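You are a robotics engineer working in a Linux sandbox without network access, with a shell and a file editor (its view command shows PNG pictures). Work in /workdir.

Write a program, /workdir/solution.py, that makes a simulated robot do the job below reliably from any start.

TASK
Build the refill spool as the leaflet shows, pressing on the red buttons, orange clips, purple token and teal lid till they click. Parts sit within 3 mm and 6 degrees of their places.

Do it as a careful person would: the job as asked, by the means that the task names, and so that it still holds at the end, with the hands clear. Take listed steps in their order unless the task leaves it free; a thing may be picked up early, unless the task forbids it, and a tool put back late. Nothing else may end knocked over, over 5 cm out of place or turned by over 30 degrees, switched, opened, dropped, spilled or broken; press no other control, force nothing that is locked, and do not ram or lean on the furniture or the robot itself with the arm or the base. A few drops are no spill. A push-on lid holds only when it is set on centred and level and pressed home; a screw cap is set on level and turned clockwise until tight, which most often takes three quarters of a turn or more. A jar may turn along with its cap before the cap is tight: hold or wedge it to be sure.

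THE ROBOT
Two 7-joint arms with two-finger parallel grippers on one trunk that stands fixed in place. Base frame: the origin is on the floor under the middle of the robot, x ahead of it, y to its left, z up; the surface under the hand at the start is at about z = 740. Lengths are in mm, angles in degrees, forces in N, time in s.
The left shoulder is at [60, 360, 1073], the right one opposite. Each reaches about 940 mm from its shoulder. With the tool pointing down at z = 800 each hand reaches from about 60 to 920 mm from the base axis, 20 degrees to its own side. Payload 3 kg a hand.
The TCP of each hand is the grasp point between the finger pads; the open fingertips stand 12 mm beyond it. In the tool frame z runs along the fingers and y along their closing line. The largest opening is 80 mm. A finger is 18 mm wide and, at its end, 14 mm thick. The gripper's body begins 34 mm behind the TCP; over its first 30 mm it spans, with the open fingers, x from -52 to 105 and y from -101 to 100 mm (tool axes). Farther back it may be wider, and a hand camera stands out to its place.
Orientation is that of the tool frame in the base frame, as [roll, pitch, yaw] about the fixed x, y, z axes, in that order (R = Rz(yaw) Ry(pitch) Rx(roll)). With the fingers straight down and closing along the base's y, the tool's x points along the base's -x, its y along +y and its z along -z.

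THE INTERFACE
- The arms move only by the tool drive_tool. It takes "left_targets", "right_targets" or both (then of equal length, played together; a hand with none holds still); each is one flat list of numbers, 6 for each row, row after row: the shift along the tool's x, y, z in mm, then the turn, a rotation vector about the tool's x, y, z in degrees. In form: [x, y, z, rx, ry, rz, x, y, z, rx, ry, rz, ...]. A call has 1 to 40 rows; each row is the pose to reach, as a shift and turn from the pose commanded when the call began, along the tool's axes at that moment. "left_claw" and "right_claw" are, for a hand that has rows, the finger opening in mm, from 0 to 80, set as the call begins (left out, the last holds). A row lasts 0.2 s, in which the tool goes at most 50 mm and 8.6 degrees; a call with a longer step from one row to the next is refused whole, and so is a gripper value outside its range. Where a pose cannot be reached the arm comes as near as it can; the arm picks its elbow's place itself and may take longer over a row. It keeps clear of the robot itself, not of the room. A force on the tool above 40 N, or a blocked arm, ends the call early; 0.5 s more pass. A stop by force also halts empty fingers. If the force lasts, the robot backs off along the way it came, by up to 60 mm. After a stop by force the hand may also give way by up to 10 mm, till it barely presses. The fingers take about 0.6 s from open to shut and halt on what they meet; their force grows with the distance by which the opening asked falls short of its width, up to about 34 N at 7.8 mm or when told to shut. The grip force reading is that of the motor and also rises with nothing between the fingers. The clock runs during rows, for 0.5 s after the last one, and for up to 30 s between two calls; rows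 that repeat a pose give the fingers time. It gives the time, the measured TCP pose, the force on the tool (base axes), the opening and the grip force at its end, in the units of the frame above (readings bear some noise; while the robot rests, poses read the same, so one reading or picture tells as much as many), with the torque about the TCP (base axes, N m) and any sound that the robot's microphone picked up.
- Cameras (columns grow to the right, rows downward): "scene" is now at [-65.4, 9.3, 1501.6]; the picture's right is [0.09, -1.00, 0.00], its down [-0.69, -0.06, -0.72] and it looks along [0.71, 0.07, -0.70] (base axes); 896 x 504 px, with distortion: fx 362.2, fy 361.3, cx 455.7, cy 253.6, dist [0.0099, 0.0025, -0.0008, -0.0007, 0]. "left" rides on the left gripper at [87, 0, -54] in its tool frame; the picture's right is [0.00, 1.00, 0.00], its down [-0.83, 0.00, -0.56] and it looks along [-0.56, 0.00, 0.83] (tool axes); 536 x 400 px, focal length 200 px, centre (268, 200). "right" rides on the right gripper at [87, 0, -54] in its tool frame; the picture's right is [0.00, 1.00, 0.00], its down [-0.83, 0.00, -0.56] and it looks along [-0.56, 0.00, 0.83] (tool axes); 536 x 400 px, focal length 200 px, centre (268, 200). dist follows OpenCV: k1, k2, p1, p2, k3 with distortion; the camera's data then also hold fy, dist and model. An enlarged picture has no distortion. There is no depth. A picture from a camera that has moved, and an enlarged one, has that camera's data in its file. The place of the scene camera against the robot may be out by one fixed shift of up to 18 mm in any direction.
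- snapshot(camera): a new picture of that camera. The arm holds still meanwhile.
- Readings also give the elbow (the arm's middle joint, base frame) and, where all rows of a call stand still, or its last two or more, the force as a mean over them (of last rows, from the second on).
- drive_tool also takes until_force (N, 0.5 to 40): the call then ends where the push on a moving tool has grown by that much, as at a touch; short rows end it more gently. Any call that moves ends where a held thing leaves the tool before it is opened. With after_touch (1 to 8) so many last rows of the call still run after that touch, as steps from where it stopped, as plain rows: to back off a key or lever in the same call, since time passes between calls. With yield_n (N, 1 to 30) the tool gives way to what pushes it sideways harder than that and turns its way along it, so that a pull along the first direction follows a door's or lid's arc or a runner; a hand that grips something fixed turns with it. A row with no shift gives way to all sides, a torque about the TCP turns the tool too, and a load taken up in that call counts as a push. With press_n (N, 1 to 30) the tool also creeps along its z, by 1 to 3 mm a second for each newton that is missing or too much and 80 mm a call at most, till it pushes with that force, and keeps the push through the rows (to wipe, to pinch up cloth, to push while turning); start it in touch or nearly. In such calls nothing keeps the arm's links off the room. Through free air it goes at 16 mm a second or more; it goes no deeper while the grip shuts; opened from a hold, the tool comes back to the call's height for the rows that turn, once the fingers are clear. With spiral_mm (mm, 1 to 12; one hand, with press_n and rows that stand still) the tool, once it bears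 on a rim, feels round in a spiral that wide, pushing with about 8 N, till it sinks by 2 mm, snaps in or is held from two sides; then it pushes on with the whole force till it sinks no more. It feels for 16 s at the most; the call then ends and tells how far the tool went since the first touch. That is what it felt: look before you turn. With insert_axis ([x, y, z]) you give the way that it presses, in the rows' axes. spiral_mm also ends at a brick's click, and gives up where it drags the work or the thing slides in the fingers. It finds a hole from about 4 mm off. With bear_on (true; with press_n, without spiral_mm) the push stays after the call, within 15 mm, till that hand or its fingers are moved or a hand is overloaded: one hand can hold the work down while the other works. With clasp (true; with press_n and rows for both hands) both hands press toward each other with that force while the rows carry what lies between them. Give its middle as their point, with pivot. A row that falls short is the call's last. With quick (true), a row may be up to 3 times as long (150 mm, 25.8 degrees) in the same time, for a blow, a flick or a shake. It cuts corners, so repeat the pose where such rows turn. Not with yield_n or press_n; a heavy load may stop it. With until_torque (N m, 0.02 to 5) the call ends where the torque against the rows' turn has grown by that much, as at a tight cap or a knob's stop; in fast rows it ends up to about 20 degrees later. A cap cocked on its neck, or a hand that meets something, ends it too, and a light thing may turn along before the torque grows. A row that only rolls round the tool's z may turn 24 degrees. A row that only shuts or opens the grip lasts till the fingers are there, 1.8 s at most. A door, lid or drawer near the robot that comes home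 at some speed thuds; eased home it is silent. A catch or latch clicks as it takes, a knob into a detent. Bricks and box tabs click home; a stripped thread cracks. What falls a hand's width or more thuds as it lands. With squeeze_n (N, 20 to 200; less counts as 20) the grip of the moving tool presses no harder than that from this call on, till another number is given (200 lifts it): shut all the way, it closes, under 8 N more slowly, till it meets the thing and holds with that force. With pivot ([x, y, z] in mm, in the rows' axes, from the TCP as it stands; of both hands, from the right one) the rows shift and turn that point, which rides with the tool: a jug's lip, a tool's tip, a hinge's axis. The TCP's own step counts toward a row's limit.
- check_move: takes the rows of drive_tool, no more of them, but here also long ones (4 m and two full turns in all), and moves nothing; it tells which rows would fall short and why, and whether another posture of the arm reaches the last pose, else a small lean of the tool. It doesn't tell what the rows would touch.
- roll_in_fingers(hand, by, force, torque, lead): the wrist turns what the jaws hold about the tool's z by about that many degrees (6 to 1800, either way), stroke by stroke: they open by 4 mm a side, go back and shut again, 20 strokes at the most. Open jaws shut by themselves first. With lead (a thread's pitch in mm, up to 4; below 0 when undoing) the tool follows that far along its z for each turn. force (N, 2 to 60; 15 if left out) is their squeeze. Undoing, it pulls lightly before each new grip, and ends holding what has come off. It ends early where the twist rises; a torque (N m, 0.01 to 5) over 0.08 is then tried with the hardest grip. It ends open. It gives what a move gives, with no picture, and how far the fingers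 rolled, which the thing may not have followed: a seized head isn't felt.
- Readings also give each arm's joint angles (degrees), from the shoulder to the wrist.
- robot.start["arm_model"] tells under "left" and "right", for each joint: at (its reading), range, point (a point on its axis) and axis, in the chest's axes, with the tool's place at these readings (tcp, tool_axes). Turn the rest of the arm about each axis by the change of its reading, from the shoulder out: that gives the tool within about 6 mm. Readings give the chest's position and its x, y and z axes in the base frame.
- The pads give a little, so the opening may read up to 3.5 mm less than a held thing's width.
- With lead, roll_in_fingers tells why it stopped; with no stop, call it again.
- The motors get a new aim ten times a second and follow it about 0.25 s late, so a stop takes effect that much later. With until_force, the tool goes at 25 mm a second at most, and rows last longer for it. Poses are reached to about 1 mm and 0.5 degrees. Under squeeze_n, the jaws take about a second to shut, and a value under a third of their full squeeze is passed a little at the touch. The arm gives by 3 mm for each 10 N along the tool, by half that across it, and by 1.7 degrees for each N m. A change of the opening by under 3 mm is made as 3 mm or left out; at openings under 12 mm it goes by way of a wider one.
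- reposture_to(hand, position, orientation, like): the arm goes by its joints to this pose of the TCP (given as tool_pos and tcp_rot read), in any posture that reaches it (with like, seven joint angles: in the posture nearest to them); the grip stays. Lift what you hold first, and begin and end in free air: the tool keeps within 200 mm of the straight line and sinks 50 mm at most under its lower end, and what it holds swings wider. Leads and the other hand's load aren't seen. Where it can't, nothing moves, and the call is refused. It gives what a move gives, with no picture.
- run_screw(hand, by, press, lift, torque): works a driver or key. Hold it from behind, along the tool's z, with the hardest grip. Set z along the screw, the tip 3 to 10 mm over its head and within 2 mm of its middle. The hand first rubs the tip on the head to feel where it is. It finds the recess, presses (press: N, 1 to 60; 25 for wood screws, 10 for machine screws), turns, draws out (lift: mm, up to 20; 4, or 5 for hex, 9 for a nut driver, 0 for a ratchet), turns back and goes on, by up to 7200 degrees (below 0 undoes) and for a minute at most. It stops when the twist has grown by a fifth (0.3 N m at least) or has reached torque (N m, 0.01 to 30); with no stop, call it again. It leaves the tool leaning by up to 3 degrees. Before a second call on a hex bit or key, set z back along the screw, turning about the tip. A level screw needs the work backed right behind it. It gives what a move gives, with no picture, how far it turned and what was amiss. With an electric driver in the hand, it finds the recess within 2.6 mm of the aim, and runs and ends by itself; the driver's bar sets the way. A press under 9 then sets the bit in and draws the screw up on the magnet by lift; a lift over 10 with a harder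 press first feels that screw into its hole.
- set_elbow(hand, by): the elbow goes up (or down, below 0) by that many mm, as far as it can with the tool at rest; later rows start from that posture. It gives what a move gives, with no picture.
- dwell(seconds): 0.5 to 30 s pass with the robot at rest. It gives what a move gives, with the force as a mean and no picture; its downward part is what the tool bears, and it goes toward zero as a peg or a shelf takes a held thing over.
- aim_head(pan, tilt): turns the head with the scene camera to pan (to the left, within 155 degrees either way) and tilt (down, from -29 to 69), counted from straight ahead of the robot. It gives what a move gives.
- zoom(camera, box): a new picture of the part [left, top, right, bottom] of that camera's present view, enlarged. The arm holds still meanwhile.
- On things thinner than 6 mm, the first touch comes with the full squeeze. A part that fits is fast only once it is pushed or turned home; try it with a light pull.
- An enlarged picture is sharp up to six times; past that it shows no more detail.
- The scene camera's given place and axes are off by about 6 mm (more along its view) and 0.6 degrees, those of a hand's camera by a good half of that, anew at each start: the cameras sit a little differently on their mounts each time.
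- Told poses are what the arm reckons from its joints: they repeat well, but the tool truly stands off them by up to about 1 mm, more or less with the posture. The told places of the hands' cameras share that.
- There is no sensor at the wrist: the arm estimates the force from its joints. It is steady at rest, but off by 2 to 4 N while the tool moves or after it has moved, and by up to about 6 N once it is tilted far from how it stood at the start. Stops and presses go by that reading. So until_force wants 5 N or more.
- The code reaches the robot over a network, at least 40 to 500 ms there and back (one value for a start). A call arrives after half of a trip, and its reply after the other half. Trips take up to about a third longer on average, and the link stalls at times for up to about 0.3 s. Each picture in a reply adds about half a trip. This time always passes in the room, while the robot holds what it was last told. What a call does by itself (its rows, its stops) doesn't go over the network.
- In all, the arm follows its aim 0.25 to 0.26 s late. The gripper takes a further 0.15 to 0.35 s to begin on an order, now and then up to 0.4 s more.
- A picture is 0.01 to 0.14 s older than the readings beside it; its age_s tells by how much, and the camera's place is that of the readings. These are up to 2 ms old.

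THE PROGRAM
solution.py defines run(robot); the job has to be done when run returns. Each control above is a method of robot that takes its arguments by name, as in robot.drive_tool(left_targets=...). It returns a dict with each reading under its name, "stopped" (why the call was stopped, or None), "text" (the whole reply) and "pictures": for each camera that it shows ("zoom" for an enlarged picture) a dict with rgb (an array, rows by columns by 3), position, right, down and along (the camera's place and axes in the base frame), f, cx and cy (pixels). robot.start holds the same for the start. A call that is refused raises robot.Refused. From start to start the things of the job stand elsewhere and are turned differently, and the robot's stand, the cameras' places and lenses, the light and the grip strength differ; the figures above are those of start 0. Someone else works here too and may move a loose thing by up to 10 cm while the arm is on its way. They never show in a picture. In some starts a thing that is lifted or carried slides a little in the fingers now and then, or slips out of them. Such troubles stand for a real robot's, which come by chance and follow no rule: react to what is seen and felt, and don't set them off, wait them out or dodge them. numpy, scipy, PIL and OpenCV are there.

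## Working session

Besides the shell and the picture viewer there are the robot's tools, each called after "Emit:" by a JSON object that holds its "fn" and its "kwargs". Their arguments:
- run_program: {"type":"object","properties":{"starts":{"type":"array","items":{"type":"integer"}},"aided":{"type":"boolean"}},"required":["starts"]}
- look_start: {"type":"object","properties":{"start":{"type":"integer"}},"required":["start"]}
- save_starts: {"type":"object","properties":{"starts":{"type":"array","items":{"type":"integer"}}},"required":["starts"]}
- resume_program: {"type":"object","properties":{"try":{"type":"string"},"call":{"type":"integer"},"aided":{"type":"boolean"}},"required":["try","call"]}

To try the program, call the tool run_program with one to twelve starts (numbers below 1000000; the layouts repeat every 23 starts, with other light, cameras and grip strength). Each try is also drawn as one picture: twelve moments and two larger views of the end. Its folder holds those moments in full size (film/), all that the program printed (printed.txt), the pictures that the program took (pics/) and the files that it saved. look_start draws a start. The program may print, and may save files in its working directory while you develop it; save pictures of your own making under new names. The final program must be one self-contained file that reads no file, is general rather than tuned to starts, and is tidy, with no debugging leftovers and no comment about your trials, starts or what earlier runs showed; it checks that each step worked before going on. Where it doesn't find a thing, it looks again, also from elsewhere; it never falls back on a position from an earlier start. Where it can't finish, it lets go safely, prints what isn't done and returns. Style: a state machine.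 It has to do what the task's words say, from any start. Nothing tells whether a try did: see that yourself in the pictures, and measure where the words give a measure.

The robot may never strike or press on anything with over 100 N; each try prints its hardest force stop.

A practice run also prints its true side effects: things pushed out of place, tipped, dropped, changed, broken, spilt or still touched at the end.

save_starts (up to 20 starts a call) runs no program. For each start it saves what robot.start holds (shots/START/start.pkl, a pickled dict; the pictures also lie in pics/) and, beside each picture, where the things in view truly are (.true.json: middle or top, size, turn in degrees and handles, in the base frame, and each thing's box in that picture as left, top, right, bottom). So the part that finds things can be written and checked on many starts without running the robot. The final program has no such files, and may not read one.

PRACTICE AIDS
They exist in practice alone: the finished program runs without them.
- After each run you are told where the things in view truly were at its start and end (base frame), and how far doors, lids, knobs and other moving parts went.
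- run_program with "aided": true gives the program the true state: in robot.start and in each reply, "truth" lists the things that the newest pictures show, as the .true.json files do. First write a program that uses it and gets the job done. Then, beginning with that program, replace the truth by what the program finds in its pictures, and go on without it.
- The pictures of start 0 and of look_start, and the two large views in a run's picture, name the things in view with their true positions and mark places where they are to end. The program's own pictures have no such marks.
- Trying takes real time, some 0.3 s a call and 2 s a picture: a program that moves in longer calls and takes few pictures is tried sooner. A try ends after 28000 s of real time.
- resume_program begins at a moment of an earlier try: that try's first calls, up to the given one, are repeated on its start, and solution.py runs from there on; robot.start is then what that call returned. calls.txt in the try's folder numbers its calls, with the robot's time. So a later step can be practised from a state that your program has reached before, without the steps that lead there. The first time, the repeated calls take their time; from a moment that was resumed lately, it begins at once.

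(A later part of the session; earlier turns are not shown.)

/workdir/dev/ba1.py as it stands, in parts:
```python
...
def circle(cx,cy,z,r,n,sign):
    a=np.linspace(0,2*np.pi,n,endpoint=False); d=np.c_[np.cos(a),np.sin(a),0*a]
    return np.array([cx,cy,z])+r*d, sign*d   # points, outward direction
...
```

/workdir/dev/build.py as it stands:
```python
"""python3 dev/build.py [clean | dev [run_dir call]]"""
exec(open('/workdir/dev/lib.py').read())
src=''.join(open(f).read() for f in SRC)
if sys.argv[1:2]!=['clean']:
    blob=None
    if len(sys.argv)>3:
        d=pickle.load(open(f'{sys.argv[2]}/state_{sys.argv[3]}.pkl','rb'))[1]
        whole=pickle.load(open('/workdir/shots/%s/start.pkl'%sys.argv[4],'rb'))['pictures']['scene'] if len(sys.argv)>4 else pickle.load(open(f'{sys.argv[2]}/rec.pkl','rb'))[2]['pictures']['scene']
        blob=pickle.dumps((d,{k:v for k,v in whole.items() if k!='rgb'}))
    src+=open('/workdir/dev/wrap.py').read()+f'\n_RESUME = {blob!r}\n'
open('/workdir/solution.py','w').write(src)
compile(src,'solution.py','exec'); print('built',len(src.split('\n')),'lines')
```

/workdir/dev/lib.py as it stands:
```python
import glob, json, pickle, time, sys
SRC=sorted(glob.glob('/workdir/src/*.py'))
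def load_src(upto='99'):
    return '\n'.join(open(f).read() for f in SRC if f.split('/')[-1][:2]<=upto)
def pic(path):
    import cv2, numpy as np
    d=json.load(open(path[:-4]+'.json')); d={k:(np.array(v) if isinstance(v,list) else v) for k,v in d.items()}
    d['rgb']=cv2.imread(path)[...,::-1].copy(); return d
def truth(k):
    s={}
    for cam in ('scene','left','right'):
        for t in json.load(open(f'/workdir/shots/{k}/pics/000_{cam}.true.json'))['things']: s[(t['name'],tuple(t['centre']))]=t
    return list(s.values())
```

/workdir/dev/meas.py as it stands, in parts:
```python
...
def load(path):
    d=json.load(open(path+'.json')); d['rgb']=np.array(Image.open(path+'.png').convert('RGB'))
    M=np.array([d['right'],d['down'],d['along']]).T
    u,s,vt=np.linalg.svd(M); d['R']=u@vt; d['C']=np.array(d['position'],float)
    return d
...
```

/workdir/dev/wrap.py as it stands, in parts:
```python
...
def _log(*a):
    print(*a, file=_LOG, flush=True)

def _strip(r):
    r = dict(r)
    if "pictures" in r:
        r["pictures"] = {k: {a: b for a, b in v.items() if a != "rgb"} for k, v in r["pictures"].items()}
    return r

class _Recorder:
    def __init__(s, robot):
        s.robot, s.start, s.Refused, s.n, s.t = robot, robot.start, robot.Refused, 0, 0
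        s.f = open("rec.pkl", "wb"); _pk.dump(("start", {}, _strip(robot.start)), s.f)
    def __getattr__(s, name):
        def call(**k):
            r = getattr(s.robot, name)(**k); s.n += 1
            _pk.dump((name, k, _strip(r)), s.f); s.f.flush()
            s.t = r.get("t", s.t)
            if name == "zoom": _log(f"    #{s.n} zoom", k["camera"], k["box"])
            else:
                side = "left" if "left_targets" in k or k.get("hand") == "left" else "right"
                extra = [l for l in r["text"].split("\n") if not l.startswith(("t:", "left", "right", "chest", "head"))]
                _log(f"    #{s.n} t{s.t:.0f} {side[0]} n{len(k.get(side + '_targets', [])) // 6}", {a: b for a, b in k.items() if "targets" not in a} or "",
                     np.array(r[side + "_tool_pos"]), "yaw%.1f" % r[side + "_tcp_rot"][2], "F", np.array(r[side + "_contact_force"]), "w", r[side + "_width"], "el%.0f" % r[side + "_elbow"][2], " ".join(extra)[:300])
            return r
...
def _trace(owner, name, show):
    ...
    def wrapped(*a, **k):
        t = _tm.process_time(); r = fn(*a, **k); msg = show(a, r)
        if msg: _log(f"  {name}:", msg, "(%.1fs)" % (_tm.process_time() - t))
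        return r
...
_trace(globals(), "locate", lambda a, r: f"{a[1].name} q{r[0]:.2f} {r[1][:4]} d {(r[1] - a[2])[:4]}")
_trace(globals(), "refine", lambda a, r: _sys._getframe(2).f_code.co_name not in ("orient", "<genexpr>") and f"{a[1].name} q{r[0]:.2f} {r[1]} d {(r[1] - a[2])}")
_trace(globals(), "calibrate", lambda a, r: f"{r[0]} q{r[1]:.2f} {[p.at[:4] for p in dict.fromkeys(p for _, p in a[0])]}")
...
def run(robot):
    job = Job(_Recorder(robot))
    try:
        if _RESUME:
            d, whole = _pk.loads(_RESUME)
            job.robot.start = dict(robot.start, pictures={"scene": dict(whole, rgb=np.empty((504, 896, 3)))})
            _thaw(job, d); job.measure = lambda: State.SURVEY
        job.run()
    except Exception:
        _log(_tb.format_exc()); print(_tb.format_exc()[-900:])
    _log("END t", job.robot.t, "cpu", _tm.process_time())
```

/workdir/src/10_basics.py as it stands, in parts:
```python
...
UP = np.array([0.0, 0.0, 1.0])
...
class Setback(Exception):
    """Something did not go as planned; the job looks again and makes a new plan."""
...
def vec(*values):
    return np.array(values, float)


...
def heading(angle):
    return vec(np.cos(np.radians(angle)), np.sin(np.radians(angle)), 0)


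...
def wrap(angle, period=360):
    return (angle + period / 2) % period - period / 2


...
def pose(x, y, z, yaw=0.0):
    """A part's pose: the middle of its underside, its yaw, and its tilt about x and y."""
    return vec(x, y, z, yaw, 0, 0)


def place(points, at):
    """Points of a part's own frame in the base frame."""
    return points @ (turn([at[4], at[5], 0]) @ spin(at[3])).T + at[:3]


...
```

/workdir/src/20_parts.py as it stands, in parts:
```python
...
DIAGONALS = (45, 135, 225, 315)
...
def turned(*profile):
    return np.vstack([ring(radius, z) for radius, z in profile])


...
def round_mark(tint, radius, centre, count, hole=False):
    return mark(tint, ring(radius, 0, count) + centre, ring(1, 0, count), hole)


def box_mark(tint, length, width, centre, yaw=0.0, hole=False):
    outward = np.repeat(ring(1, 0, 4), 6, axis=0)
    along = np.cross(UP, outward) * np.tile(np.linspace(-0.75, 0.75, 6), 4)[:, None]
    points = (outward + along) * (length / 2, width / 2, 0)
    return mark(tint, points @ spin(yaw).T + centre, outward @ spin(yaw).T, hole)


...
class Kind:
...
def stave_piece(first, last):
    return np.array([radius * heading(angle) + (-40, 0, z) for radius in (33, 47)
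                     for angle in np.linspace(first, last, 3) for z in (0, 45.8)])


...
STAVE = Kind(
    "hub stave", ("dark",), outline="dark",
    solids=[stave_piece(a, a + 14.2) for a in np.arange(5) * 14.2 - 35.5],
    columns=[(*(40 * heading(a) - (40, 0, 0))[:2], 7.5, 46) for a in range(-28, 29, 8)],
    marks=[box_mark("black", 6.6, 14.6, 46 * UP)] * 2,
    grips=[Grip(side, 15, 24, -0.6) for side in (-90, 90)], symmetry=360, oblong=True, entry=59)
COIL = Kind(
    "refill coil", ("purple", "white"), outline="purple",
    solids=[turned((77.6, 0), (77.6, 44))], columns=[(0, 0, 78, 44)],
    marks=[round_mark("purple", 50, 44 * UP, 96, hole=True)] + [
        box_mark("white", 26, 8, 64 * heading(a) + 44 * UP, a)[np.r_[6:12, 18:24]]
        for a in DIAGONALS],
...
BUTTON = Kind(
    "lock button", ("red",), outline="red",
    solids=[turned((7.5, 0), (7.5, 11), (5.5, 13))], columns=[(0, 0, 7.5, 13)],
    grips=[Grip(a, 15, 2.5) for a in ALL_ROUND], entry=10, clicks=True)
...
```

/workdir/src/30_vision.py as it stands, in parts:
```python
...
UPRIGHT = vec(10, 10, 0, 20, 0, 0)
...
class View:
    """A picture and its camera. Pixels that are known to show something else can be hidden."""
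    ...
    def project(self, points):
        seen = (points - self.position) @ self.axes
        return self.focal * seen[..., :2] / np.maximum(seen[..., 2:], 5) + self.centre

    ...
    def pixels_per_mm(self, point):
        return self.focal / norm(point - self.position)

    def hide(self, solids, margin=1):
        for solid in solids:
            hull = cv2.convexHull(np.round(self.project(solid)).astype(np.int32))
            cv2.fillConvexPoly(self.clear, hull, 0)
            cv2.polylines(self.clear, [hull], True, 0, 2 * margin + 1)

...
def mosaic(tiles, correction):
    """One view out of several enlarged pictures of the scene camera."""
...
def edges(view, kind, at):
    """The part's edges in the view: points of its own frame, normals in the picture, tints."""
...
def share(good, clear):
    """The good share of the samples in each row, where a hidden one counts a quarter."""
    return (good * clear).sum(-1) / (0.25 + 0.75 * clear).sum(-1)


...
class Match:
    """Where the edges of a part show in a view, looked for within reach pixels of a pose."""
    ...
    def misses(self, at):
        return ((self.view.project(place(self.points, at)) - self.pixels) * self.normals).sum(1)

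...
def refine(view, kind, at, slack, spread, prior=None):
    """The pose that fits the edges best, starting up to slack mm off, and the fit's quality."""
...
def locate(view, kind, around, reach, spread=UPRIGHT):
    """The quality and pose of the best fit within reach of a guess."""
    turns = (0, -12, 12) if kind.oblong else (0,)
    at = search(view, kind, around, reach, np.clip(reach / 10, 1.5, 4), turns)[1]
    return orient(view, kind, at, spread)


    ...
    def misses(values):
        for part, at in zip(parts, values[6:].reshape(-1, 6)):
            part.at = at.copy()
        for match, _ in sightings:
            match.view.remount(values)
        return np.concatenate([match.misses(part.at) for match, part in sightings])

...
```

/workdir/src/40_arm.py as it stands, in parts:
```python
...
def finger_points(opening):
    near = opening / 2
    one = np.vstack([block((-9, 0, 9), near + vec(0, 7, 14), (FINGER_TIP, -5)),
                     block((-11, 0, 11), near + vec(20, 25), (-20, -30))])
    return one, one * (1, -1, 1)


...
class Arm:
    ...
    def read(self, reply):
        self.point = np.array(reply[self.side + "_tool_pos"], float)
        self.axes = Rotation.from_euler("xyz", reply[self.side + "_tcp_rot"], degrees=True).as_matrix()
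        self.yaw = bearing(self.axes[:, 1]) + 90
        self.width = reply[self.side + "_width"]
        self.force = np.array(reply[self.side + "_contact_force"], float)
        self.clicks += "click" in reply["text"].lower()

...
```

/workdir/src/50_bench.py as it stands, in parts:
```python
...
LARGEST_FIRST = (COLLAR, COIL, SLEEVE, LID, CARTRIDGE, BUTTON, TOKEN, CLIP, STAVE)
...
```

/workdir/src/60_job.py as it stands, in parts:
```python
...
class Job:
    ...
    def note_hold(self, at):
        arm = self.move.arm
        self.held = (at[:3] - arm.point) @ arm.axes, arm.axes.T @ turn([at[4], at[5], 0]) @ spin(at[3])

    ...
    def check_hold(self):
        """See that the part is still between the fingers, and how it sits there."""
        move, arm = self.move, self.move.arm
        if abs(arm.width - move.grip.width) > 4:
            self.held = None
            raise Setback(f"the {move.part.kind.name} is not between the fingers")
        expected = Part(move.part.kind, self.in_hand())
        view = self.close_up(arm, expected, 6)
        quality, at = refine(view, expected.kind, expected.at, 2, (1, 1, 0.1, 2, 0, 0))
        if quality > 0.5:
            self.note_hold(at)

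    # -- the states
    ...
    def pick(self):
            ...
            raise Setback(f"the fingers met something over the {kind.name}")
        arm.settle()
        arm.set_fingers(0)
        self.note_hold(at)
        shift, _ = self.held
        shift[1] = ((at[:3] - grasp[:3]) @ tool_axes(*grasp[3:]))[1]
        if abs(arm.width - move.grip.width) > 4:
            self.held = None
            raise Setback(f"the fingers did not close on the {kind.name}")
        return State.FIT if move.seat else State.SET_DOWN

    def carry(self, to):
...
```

```bash
cd /workdir && cat > dev/rv.py <<'EOF'
# helpers to replay views of a run
exec(open('/workdir/dev/lib.py').read())
exec(load_src('55'))
import os, re
np.set_printoptions(precision=2, suppress=True, linewidth=200)
KINDS={k.name:k for k in LARGEST_FIRST}
class Run:
    def __init__(s, d):
        s.d=glob.glob(f'/workdir/runs/{d}*')[0] if not os.path.isdir(d) else d
        s.rec=[]; f=open(s.d+'/rec.pkl','rb')
        while True:
            try: s.rec.append(pickle.load(f))
            except Exception: break
        files=sorted(glob.glob(s.d+'/pics/*_zoom.png'),key=lambda p:int(os.path.basename(p).split('_')[0]))
        zs=[i for i,r in enumerate(s.rec) if r[0]=='zoom']
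        s.files=dict(zip(zs,files[len(files)-len(zs):]))
        s.states={int(re.findall(r'state_(\d+)',p)[0]):p for p in glob.glob(s.d+'/state_*.pkl')}
    def state(s,n):
        ks=[k for k in s.states if k<=n] or [min(s.states)]
        return pickle.load(open(s.states[max(ks)],'rb'))[1]
    def tool(s,n,side):
        for i in range(n,-1,-1):
            r=s.rec[i][2]
            if side+'_tool_pos' in r:
                return np.array(r[side+'_tool_pos'],float), Rotation.from_euler('xyz',r[side+'_tcp_rot'],degrees=True).as_matrix(), r[side+'_width']
    def view(s,n):
        cam=s.rec[n][1]['camera']; st=s.state(n); p=pic(s.files[n])
        if cam=='scene':
            n0=n if s.rec[n+1][0]=='zoom' and s.rec[n+1][1]['camera']=='scene' else n-1
            return mosaic([pic(s.files[n0]),pic(s.files[n0+1])],st['scene'])
        point,axes,w=s.tool(n,cam)
        v=View(p['rgb'],p,point,axes,st['arms'][cam=='right'][0])
        v.hide([f@axes.T+point for f in finger_points(w)],4)
        return v
def overlay(v,items,out,scale=1,crop=None):
    im=np.clip(v.rgb,0,255).astype(np.uint8).copy()
    im[v.clear==0]=(im[v.clear==0]*0.7+(0,50,0)).astype(np.uint8)
    im=cv2.resize(im,None,fx=scale,fy=scale,interpolation=cv2.INTER_CUBIC)
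    for kind,at in items:
        pts,nor,t=edges(v,kind,at); m=Match(v,kind,at,2); near=m.good.copy(); near[near]=abs(m.misses(at))<max(1,0.4*v.pixels_per_mm(at[:3]))
        for p,g in zip(v.project(place(pts,at)),near):
            cv2.circle(im,tuple(np.round((p+.5)*scale*16-8).astype(int)),24,(0,255,0) if g else (255,255,0),-1,cv2.LINE_AA,4)
    if crop is not None: im=im[crop[1]*scale:crop[3]*scale,crop[0]*scale:crop[2]*scale]
    if out: cv2.imwrite(out,im[...,::-1])
    return im
def side_by_side(ims,out,cols=2):
    h=max(i.shape[0] for i in ims); w=max(i.shape[1] for i in ims)
    ims=[np.pad(i,((0,h-i.shape[0]),(0,w-i.shape[1]),(0,0))) for i in ims]
    ims+= [np.zeros_like(ims[0])]*(-len(ims)%cols)
    cv2.imwrite(out,np.vstack([np.hstack(ims[i:i+cols]) for i in range(0,len(ims),cols)])[...,::-1])
EOF
cat > /tmp/a.py <<'EOF'
exec(open('/workdir/dev/rv.py').read())
R=Run('008'); v=R.view(179); print(v.rgb.shape)
q,at=locate(v,COIL,pose(875.4,328.64,739.7,-2.12),12); print(q,at)
overlay(v,[(COIL,at)],'pics/a.png',1)
EOF
python3 /tmp/a.py; grep -n "check_hold\|refine: hub" runs/008_start0/log.txt | grep -v "0.    0.    0.  \] (0" | cut -c1-200 | head -20
```

```text
(400, 536, 3)
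0.49145299145299143 [876.81 329.38 739.7   -2.31   0.     0.  ]
103:  refine: hub stave q1.00 [690.54 402.91 739.7  286.21   0.     0.  ] d [-0.   -0.03  0.    0.03  0.    0.  ] (0.0s)
104:  refine: hub stave q1.00 [726.61 247.48 739.7  289.09   0.     0.  ] d [-0.01  0.02  0.   -0.02  0.    0.  ] (0.0s)
105:  refine: hub stave q0.95 [659.09 312.   739.7  270.91   0.     0.  ] d [-0.01 -0.02  0.   -0.06  0.    0.  ] (0.0s)
106:  refine: hub stave q1.00 [636.99 253.83 739.7  262.77   0.     0.  ] d [ 0.03  0.05  0.   -0.06  0.    0.  ] (0.0s)
148:  refine: hub stave q1.00 [690.47 402.89 739.7  286.17   0.     0.  ] d [-0.06 -0.03  0.   -0.03  0.    0.  ] (0.0s)
149:  refine: hub stave q1.00 [726.52 247.45 739.7  289.04   0.     0.  ] d [-0.09 -0.02  0.   -0.05  0.    0.  ] (0.0s)
150:  refine: hub stave q0.95 [659.1  312.   739.7  270.82   0.     0.  ] d [ 0.    0.01  0.   -0.09  0.    0.  ] (0.0s)
151:  refine: hub stave q1.00 [636.93 253.77 739.7  262.86   0.     0.  ] d [-0.06 -0.06  0.    0.1   0.    0.  ] (0.0s)
192:  refine: hub stave q1.00 [690.6  402.92 739.7  286.22   0.     0.  ] d [0.12 0.04 0.   0.05 0.   0.  ] (0.0s)
193:  refine: hub stave q1.00 [726.68 247.48 739.7  289.09   0.     0.  ] d [0.15 0.02 0.   0.05 0.   0.  ] (0.0s)
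194:  refine: hub stave q0.95 [659.23 312.07 739.7  270.86   0.     0.  ] d [0.14 0.06 0.   0.04 0.   0.  ] (0.0s)
195:  refine: hub stave q1.00 [637.   253.82 739.7  262.82   0.     0.  ] d [ 0.07  0.05  0.   -0.05  0.    0.  ] (0.0s)
213:  refine: hub stave q0.64 [ 673.28   45.54  847.19 -154.49   -0.03   -0.45] d [0.1  1.6  0.   2.35 0.   0.  ] (0.0s)
245:  refine: hub stave q1.00 [690.58 402.86 739.7  286.18   0.     0.  ] d [-0.02 -0.06  0.   -0.04  0.    0.  ] (0.0s)
246:  refine: hub stave q1.00 [726.63 247.42 739.7  289.07   0.     0.  ] d [-0.05 -0.05  0.   -0.02  0.    0.  ] (0.0s)
247:  refine: hub stave q0.95 [659.18 311.98 739.7  270.82   0.     0.  ] d [-0.05 -0.08  0.   -0.04  0.    0.  ] (0.0s)
266:  refine: hub stave q0.61 [725.22  21.91 847.03 -64.88  -0.18  -0.08] d [-1.24 -0.16  0.13  2.18  0.    0.  ] (0.0s)
298:  refine: hub stave q1.00 [690.62 402.77 739.7  286.21   0.     0.  ] d [ 0.04 -0.09  0.    0.03  0.    0.  ] (0.0s)
299:  refine: hub stave q1.00 [726.68 247.34 739.7  289.09   0.     0.  ] d [ 0.05 -0.08  0.    0.02  0.    0.  ] (0.0s)
318:  refine: hub stave q0.62 [749.09  76.69 846.78  19.45   0.08  -0.18] d [-0.17  2.1   0.08 -3.63  0.    0.  ] (0.0s)
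```

View /workdir/pics/a.png

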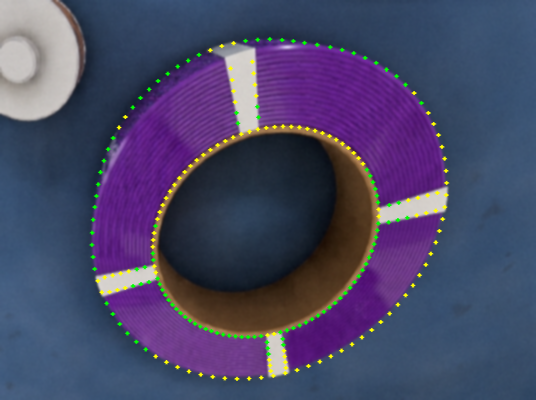

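```bash
cd /workdir && cat > /tmp/a.py <<'EOF'
exec(open('/workdir/dev/rv.py').read())
R=Run('008'); v=R.view(179)
def K(R0,Ri,H,w,ch):
    return Kind("c",("purple","white"),outline="purple",solids=[turned((R0-ch,0),(R0,ch),(R0,H-ch),(R0-ch,H))],columns=[(0,0,78,H)],
      marks=[round_mark("purple",Ri,H*UP,96,hole=True)]+[box_mark("white",26,w,64*heading(a)+H*UP,a)[np.r_[6:12,18:24]] for a in DIAGONALS],grips=[],symmetry=90,entry=0)
at=pose(876.81,329.38,739.7,-2.31)
res=[]
for R0 in (76,76.5,77,77.5):
  for Ri in (49.5,50,50.5):
    for H in (43,44,45):
      for w in (8,9,10):
        for ch in (0.01,1.5):
          k=K(R0,Ri,H,w,ch); q,a=refine(v,k,at,2,UPRIGHT); res.append((q,R0,Ri,H,w,ch,a[:4]))
res.sort(key=lambda r:-r[0])
for r in res[:8]: print(r)
r=res[0]; ims=[overlay(v,[(K(*r[1:6]),np.r_[r[6],0,0])],None)]
for n,at in ((97,None),):
    pass
L=open(R.d+'/log.txt').read().split('\n')
for i,l in enumerate(L):
    if 'refine: hub stave q0.6' in l or ('refine: lock' in l and '== set_down' in ' '.join(L[i-12:i])):
        n=int(re.findall(r'#(\d+) zoom',L[i-1])[0]) if 'zoom' in L[i-1] else None
        if n is None: continue
        a,d=[np.array(x.split(),float) for x in re.findall(r'\[([^\]]*)\]',l)[:2]]
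        print(n,l[:150])
        k=STAVE if 'stave' in l else BUTTON
        if len(ims)<6: ims.append(overlay(R.view(n),[(k,a-d)],None))
side_by_side(ims,'pics/a.png',3)
EOF
python3 /tmp/a.py
```

```text
(np.float64(0.8376068376068376), 77.5, 50.5, 44, 9, 1.5, array([876.7 , 329.52, 739.7 ,  -2.25]))
(np.float64(0.8290598290598291), 77.5, 50.5, 44, 10, 1.5, array([876.69, 329.52, 739.7 ,  -2.31]))
(np.float64(0.8247863247863247), 77, 50, 45, 9, 1.5, array([876.19, 329.83, 739.7 ,  -2.26]))
(np.float64(0.8076923076923077), 77, 50, 45, 10, 1.5, array([876.19, 329.83, 739.7 ,  -2.3 ]))
(np.float64(0.7991452991452992), 77.5, 50.5, 43, 9, 0.01, array([876.9 , 329.41, 739.7 ,  -2.25]))
(np.float64(0.7948717948717948), 77.5, 50.5, 43, 10, 0.01, array([876.91, 329.41, 739.7 ,  -2.32]))
(np.float64(0.7948717948717948), 77.5, 50.5, 44, 8, 1.5, array([876.69, 329.51, 739.7 ,  -2.29]))
(np.float64(0.782051282051282), 77, 50, 45, 8, 1.5, array([876.19, 329.83, 739.7 ,  -2.32]))
48   refine: lock button q0.38 [590.04 -15.22 749.59  -0.1    0.     0.  ] d [-0.19 -0.32 -0.01  0.    0.    0.  ] (0.0s)
65   refine: lock button q0.78 [605.4  150.16 749.57   0.     0.     0.  ] d [ 0.08  0.13 -0.23  0.    0.    0.  ] (0.0s)
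97   refine: hub stave q0.64 [ 673.28   45.54  847.19 -154.49   -0.03   -0.45] d [0.1  1.6  0.   2.35 0.   0.  ] (0.0s)
119   refine: hub stave q0.61 [725.22  21.91 847.03 -64.88  -0.18  -0.08] d [-1.24 -0.16  0.13  2.18  0.    0.  ] (0.0s)
141   refine: hub stave q0.62 [749.09  76.69 846.78  19.45   0.08  -0.18] d [-0.17  2.1   0.08 -3.63  0.    0.  ] (0.0s)
162   refine: hub stave q0.60 [698.67  96.43 846.59 115.82   0.13  -0.05] d [ 2.09  0.46 -0.01  2.26  0.    0.  ] (0.0s)
```

View /workdir/pics/a.png

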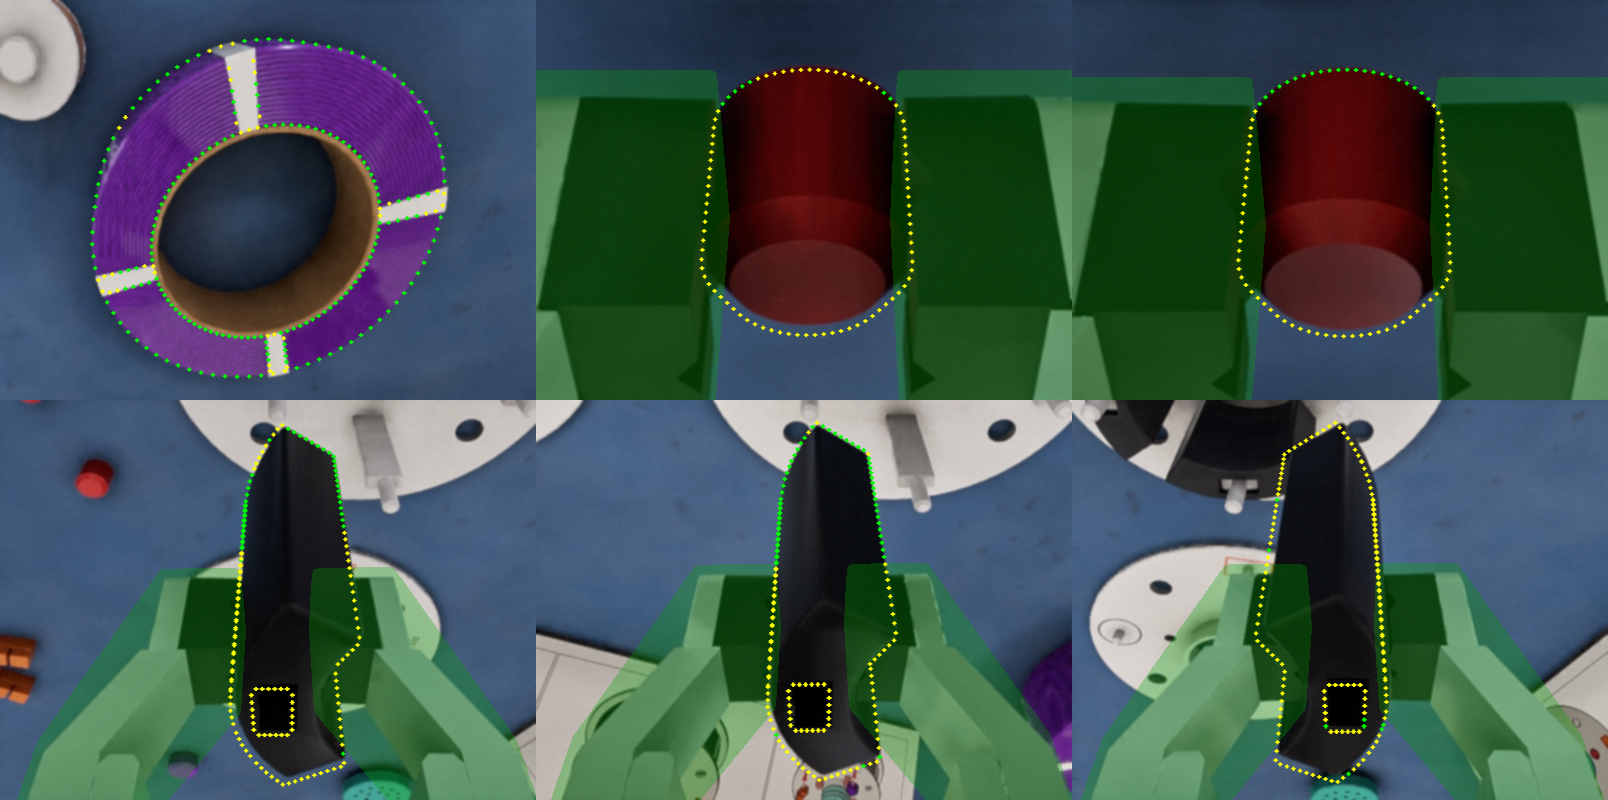

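```bash
cd /workdir && cat >> dev/rv.py <<'EOF'
def fits_in_log(R,name):
    """(call, pose, state) of the hand-camera fits of a kind in a run's log"""
    L=open(R.d+'/log.txt').read().split('\n'); out=[]; state=''
    for i,l in enumerate(L):
        if l.startswith('=='): state=l.split()[1]
        m=re.match(r'\s+#(\d+) zoom (left|right)',L[i-1])
        if m and re.match(r'\s+(locate|refine): '+name,l):
            a,d=[np.array(x.split(),float) for x in re.findall(r'\[([^\]]*)\]',l)[:2]]
            out.append((int(m.group(1)),np.r_[a,0,0][:6],np.r_[d,0,0][:6],state))
    return out
def soft(v,k,at):
    m=Match(v,k,at,0.8*v.pixels_per_mm(at[:3])); s=np.zeros(len(m.good)); s[m.good]=np.exp(-0.5*(m.misses(at)/max(0.6,0.25*v.pixels_per_mm(at[:3])))**2)
    return share(s,m.clear)
def fit_params(K,p,steps,cases,rounds=3):
    p=list(p)
    def score(p):
        k=K(*p); return np.mean([soft(v,k,refine(v,k,at,1,sp)[1]) for v,at,sp in cases])
    best=score(p); print('start',best)
    for r in range(rounds):
        for i,s in enumerate(steps):
            for sg in (1,-1):
                while s:
                    q=list(p); q[i]+=sg*s/2**r; sc=score(q)
                    if sc>best+1e-4: best,p=sc,q
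                    else: break
        print(best,np.array(p))
    return p
EOF
cat > /tmp/a.py <<'EOF'
exec(open('/workdir/dev/rv.py').read())
R=Run('008')
F=fits_in_log(R,'hub stave')
cases=[(R.view(n),a if s=='pick' else a-d,UPRIGHT if s=='pick' else vec(.5,.5,.3,1,0,0)) for n,a,d,s in F]
print(len(cases))
def K(ri,ro,ai,ao,H,ch,sl,sw):
    def piece(f,l):
        return np.array([r*heading(t*a)+(-40,0,z) for r,a in ((ri,ai),(ro,ao)) for t in np.linspace(f,l,3) for z in (0,H)])
    return Kind("s",("dark",),outline="dark",solids=[piece(t,t+.4) for t in np.arange(5)*.4-1],columns=STAVE.columns,marks=[box_mark("black",sl,sw,H*UP)]*2,grips=[],symmetry=360,oblong=True,entry=0)
p=fit_params(K,[33,47,35.5,35.5,45.8,0,6.6,14.6],[.4,.4,1,1,.4,0,.3,.3],cases)
k=K(*p); ims=[]
for v,at,sp in cases:
    q,a=refine(v,k,at,1,sp); print(q,a-at); ims.append(overlay(v,[(k,a)],None))
side_by_side(ims[:6],'pics/a.png',3)
EOF
python3 /tmp/a.py
```

```text
8
start 0.5723774943850484
0.6642926638087798 [33.4 47.  35.5 34.5 45.8  0.   6.6 14.6]
0.6653551747818225 [33.4 47.  35.  34.5 45.8  0.   6.6 14.6]
0.6812821826857307 [33.3  47.1  35.   34.75 45.8   0.    6.45 14.75]
0.8991228070175439 [0.09 0.18 0.   0.2  0.   0.  ]
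0.6347107438016529 [ 0.27 -0.18 -0.7  -1.84  0.    0.  ]
0.9647577092511013 [0.09 0.19 0.   0.43 0.   0.  ]
0.6445182724252492 [ 0.24 -0.01 -0.41 -1.54  0.    0.  ]
0.8414096916299559 [-0.15  0.24  0.   -0.12  0.    0.  ]
0.6058631921824105 [ 0.37  0.44 -0.68 -2.01  0.    0.  ]
0.9118942731277533 [-0.01  0.18  0.   -0.43  0.    0.  ]
0.5891980360065466 [ 0.23  0.25 -0.79 -2.1   0.    0.  ]
```

View /workdir/pics/a.png

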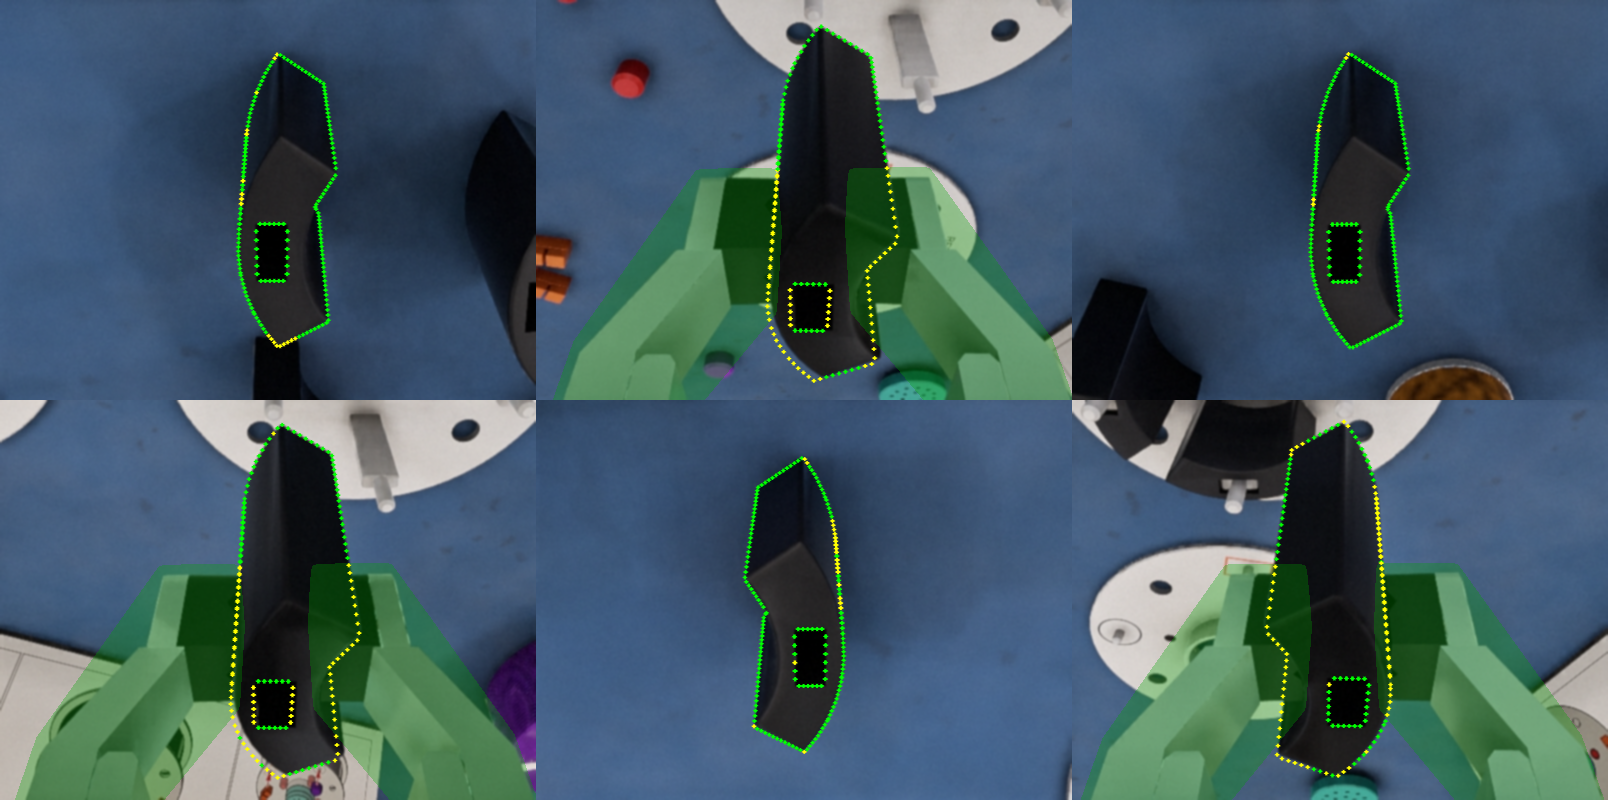

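```bash
cd /workdir && tail -n 14 runs/008_start0/calls.txt | cut -c1-200; ls runs/008_start0/state_* | tr '\n' ' '; grep -n "^== " runs/008_start0/log.txt | tail -8; cat dev/t_plan.py
```

```text
166 277.0 s drive_tool
167 278.0 s drive_tool
168 279.6 s drive_tool
169 280.7 s drive_tool
170 281.9 s drive_tool
171 283.1 s drive_tool
172 283.3 s zoom
173 288.7 s drive_tool
174 288.8 s zoom
175 288.9 s zoom
176 292.9 s drive_tool
177 293.0 s zoom
178 295.3 s drive_tool
179 295.4 s zoom
runs/008_start0/state_106.pkl runs/008_start0/state_109.pkl runs/008_start0/state_115.pkl runs/008_start0/state_128.pkl runs/008_start0/state_131.pkl runs/008_start0/state_137.pkl runs/008_start0/state_150.pkl runs/008_start0/state_153.pkl runs/008_start0/state_159.pkl runs/008_start0/state_172.pkl runs/008_start0/state_175.pkl runs/008_start0/state_36.pkl runs/008_start0/state_38.pkl runs/008_start0/state_51.pkl runs/008_start0/state_55.pkl runs/008_start0/state_68.pkl runs/008_start0/state_72.pkl runs/008_start0/state_84.pkl runs/008_start0/state_88.pkl runs/008_start0/state_94.pkl 363:== fit #159 t260 hub stave
376:== press #167 t278 hub stave
379:== check #169 t281 hub stave
384:== survey #172 t283 hub stave
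403:== plan #175 t289 hub stave
405:== pick #175 t289 refill coil
413:== recover #179 t295 refill coil
414:== give_up #179 t295 refill coil
exec(open('/workdir/dev/lib.py').read()); exec(load_src('60'))
np.set_printoptions(precision=1,suppress=True,linewidth=200)
def draw(view,parts,k=1):
    im=cv2.resize(view.rgb.clip(0,255).astype(np.uint8),None,fx=k,fy=k,interpolation=cv2.INTER_CUBIC)
    for p in parts:
        P,_,_=edges(view,p.kind,p.at)
        for u,v in (view.project(place(P,p.at))+.5)*k-.5: cv2.circle(im,(int(round(u)),int(round(v))),0 if k<2 else 1,(255,255,0) if p.kind.colours[0]!='white' else (255,0,0),-1)
    return im
class R: pass
if __name__=='__main__':
  for k in map(int,sys.argv[1:]):
    r=R(); r.start=pickle.load(open(f'/workdir/shots/{k}/start.pkl','rb')); job=Job(r); b=job.bench
    tiles=[pic(f'/workdir/runs/007_start{k}/pics/00{j}_zoom.png') for j in (3,4)]
    v=mosaic(tiles,np.zeros(6)); t0=time.time()
    b.find_flanges(v); fl=[b.base]+b.loose; T=truth(k)
    seen=[(sighting(v,f,10)[0],f) for f in fl]
    for f in fl:
        t=[t for t in T if t['name']==f.kind.name][0]; assert norm(f.at[:2]-t['centre'][:2])<40 and abs(wrap(f.at[3]-t['yaw']))<5,(f.at,t); f.at=pose(*t['centre'][:2],740,t['yaw'])
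    m,q=calibrate(seen,np.zeros(6),(15,15,15,.5,.5,.5),np.zeros(6))
    v=mosaic(tiles,m); t1=time.time(); b.take_stock(v); b.map_table(v); t2=time.time()
    e=[]
    for p in b.loose:
        c=[t for t in T if t['name']==p.kind.name]
        if c:
            t=min(c,key=lambda t:norm(t['centre'][:2]-p.at[:2])); at=p.at[:2]-(3.2*heading(p.at[3])[:2] if p.kind is STAVE else 0)
            e.append((norm(at-t['centre'][:2]),abs(wrap(p.at[3]-t['yaw'],p.kind.symmetry)) if p.kind.symmetry else 0))
    print('START',k,m,'q%.2f'%q,'n',len(b.loose),'maxerr',np.max(e,0),'%.1f %.1f'%(t1-t0,t2-t1),'others',len(b.others),np.unique(b.others[:,3]))
    im=draw(v,b.loose+[b.base])
    for c in b.others: cv2.circle(im,tuple(int(x) for x in v.project(vec(c[0],c[1],740))),2,(0,255,0),-1)
    cv2.imwrite(f'/workdir/pics/s{k}.png',im[...,::-1])
    out=[]
    for i in range(30):
        t0=time.time(); s=job.plan(); m=job.move
        if s!=State.PICK: out.append(str(s)); break
        out.append(f"{m.part.kind.name.split()[-1][:4]}:{m.arm.side[0]}{m.lean or ''}"+('' if m.seat else f"->{m.goal[[0,1,3]]}")+f"/{m.cost:.0f}"+(f"({time.time()-t0:.0f}s)" if time.time()-t0>2 else ''))
        if m.seat: b.loose.remove(m.part); b.seats.remove(m.seat); b.fitted.append(m.seat)
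        else: m.part.at=m.goal
    print('   ',' '.join(out))
```

```bash
cd /workdir && python3 - <<'EOF'
import re
p='src/20_parts.py'; s=open(p).read()
s=s.replace("for radius in (33, 47)\n","for radius in (33.3, 47.1)\n")
s=s.replace("solids=[stave_piece(a, a + 14.2) for a in np.arange(5) * 14.2 - 35.5]","solids=[stave_piece(a, a + 13.9) for a in np.arange(5) * 13.9 - 34.75]")
s=s.replace('box_mark("black", 6.6, 14.6, 46 * UP)','box_mark("black", 6.5, 14.7, 45.8 * UP)')
s=s.replace("solids=[turned((77.6, 0), (77.6, 44))]","solids=[turned((76, 0), (77.5, 1.5), (77.5, 42.5), (76, 44))]")
s=s.replace('round_mark("purple", 50, 44 * UP, 96, hole=True)','round_mark("purple", 50.5, 44 * UP, 96, hole=True)').replace('box_mark("white", 26, 8,','box_mark("white", 26, 9,')
open(p,'w').write(s)
p='src/60_job.py'; s=open(p).read()
s=s.replace("""        if quality > 0.5:
            self.note_hold(at)
""","")
s=s.replace("""            raise Setback(f"the fingers did not close on the {kind.name}")
""","""            raise Setback(f"the fingers did not close on the {kind.name}")
        self.check_hold()
""")
open(p,'w').write(s)
p='dev/wrap.py'; s=open(p).read()
s=s.replace("""_pk.dump(("start", {}, _strip(robot.start)), s.f)
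""","""_pk.dump(("start", {}, _strip(robot.start)), s.f)
        if _RESUME:
            s.n = _pk.loads(_RESUME)[2]
            for _ in range(s.n): _pk.dump(("start", {}, _strip(robot.start)), s.f)
""")
s=s.replace("d, whole = _pk.loads(_RESUME)","d, whole, _ = _pk.loads(_RESUME)")
s=s.replace('_log(f"  {name}:", msg, "(%.1fs)" % (_tm.process_time() - t))','_log(f"  {name}:", msg, "(%.1fs)" % (_tm.process_time() - t) if _tm.process_time() - t > 1 else "")')
s=s.replace('not in ("orient", "<genexpr>")','not in ("orient", "<genexpr>", "take_stock")')
s=s.replace('''" ".join(extra)[:300])''','''" ".join(extra).replace("the force on the tool changed by as much as was asked", "FORCE")[:200])''')
open(p,'w').write(s)
p='dev/build.py'; s=open(p).read()
s=s.replace("""pickle.load(open(f'{sys.argv[2]}/rec.pkl','rb'))[2]['pictures']['scene']""","""pickle.load(open('/workdir/shots/%d/start.pkl'%int(sys.argv[2].split('start')[1].split('_')[0]),'rb'))['pictures']['scene']""")
s=s.replace("if k!='rgb'}))","if k!='rgb'},int(sys.argv[3])))")
open(p,'w').write(s)
EOF
grep -n "stopped" runs/008_start0/log.txt | head -2; python3 dev/build.py dev runs/008_start0 172
```

```text
14:    #7 t22 r n28 {'until_force': 8} [ 680.  -299.7  751.7] yaw179.9 F [ 0.4  1.5 -0.3] w 0.0 el1252 stopped in row 19 (right hand): the force on the tool changed by as much as was asked; the commanded pose now lies on the row's line, as far along as the tool got
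15:    #8 t23 r n13 {'until_force': 8} [ 679.9 -299.6  751.7] yaw179.9 F [ 0.7  1.5 -0.2] w 0.0 el1252 stopped in row 3 (right hand): the force on the tool changed by as much as was asked; the commanded pose now lies on the row's line, as far along as the tool got
built 1358 lines
```

Emit:
{"fn": "resume_program", "kwargs": {"try": "008", "call": 172}}

```text
refused: try: one of 007_start9, 007_start6, 007_start5, 007_start10, 007_start11, 007_start8, 007_start2, 007_start7, 007_start0, 007_start4, 007_start3, 008_start0
```

Emit:
{"fn": "resume_program", "kwargs": {"try": "008_start0", "call": 172}}

```text
start 0: the program ran to its end; ended at 426 s after 102 calls; force stops 0; side effects: spool lock2 is still touched; picture: runs/009_start0/film.png
truly, at the start (base frame, mm): post flange middle [796.0, 93.0, 771.0], turned -66.0 degrees; hub stave middle [725.0, 250.0, 763.0], turned -71.0 degrees; hub stave middle [658.0, 315.0, 763.0], turned -89.0 degrees; hub stave middle [637.0, 256.0, 763.0], turned -97.0 degrees; hub stave middle [689.0, 406.0, 763.0], turned -74.0 degrees; refill coil middle [877.0, 329.0, 762.0], turned -92.0 degrees; collar flange middle [768.0, -144.0, 748.0], turned -79.0 degrees; drier sleeve middle [697.0, 506.0, 771.0], turned -104.0 degrees; silica gel cartridge middle [753.0, 347.0, 766.0], turned -80.0 degrees; lock button middle [629.0, 82.0, 746.0], turned -85.0 degrees; lock button middle [582.0, 109.0, 746.0], turned -96.0 degrees; lock button middle [621.0, -56.0, 746.0], turned -130.0 degrees; lock button middle [639.0, 2.0, 746.0], turned -60.0 degrees; vented lid middle [910.0, -300.0, 746.0], turned -74.0 degrees; strand clip middle [603.0, -215.0, 746.0], turned -81.0 degrees; strand clip middle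 [608.0, -255.0, 746.0], turned -99.0 degrees
truly, at the end (base frame, mm): post flange middle [711.0, 59.0, 771.0], turned -66.0 degrees; hub stave middle [745.0, 74.0, 767.0], turned 25.0 degrees; hub stave middle [726.0, 25.0, 767.0], turned -68.0 degrees; hub stave middle [677.0, 44.0, 767.0], turned -158.0 degrees; hub stave middle [696.0, 92.0, 767.0], turned 113.0 degrees; refill coil middle [711.0, 58.0, 766.0], turned -65.0 degrees; collar flange middle [712.0, 58.0, 798.0], turned -66.0 degrees; drier sleeve middle [697.0, 506.0, 771.0], turned -104.0 degrees; silica gel cartridge middle [753.0, 347.0, 766.0], turned -80.0 degrees; lock button middle [605.0, 150.0, 746.0], turned -85.0 degrees; lock button middle [582.0, 109.0, 746.0], turned -96.0 degrees; lock button middle [698.0, 92.0, 817.0], turned -105.0 degrees; lock button middle [586.0, -13.0, 746.0], turned -60.0 degrees; vented lid middle [910.0, -300.0, 746.0], turned -74.0 degrees; strand clip middle [603.0, -215.0, 746.0], turned -81.0 degrees; strand clip middle [608.0, -255.0, 746.0], turned -99.0 degrees
Setback: the lock button does not go into its place
Not done: lock button, lock button, lock button, lock button, drier sleeve, silica gel cartridge, vented lid, purple token, strand clip, strand clip
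```

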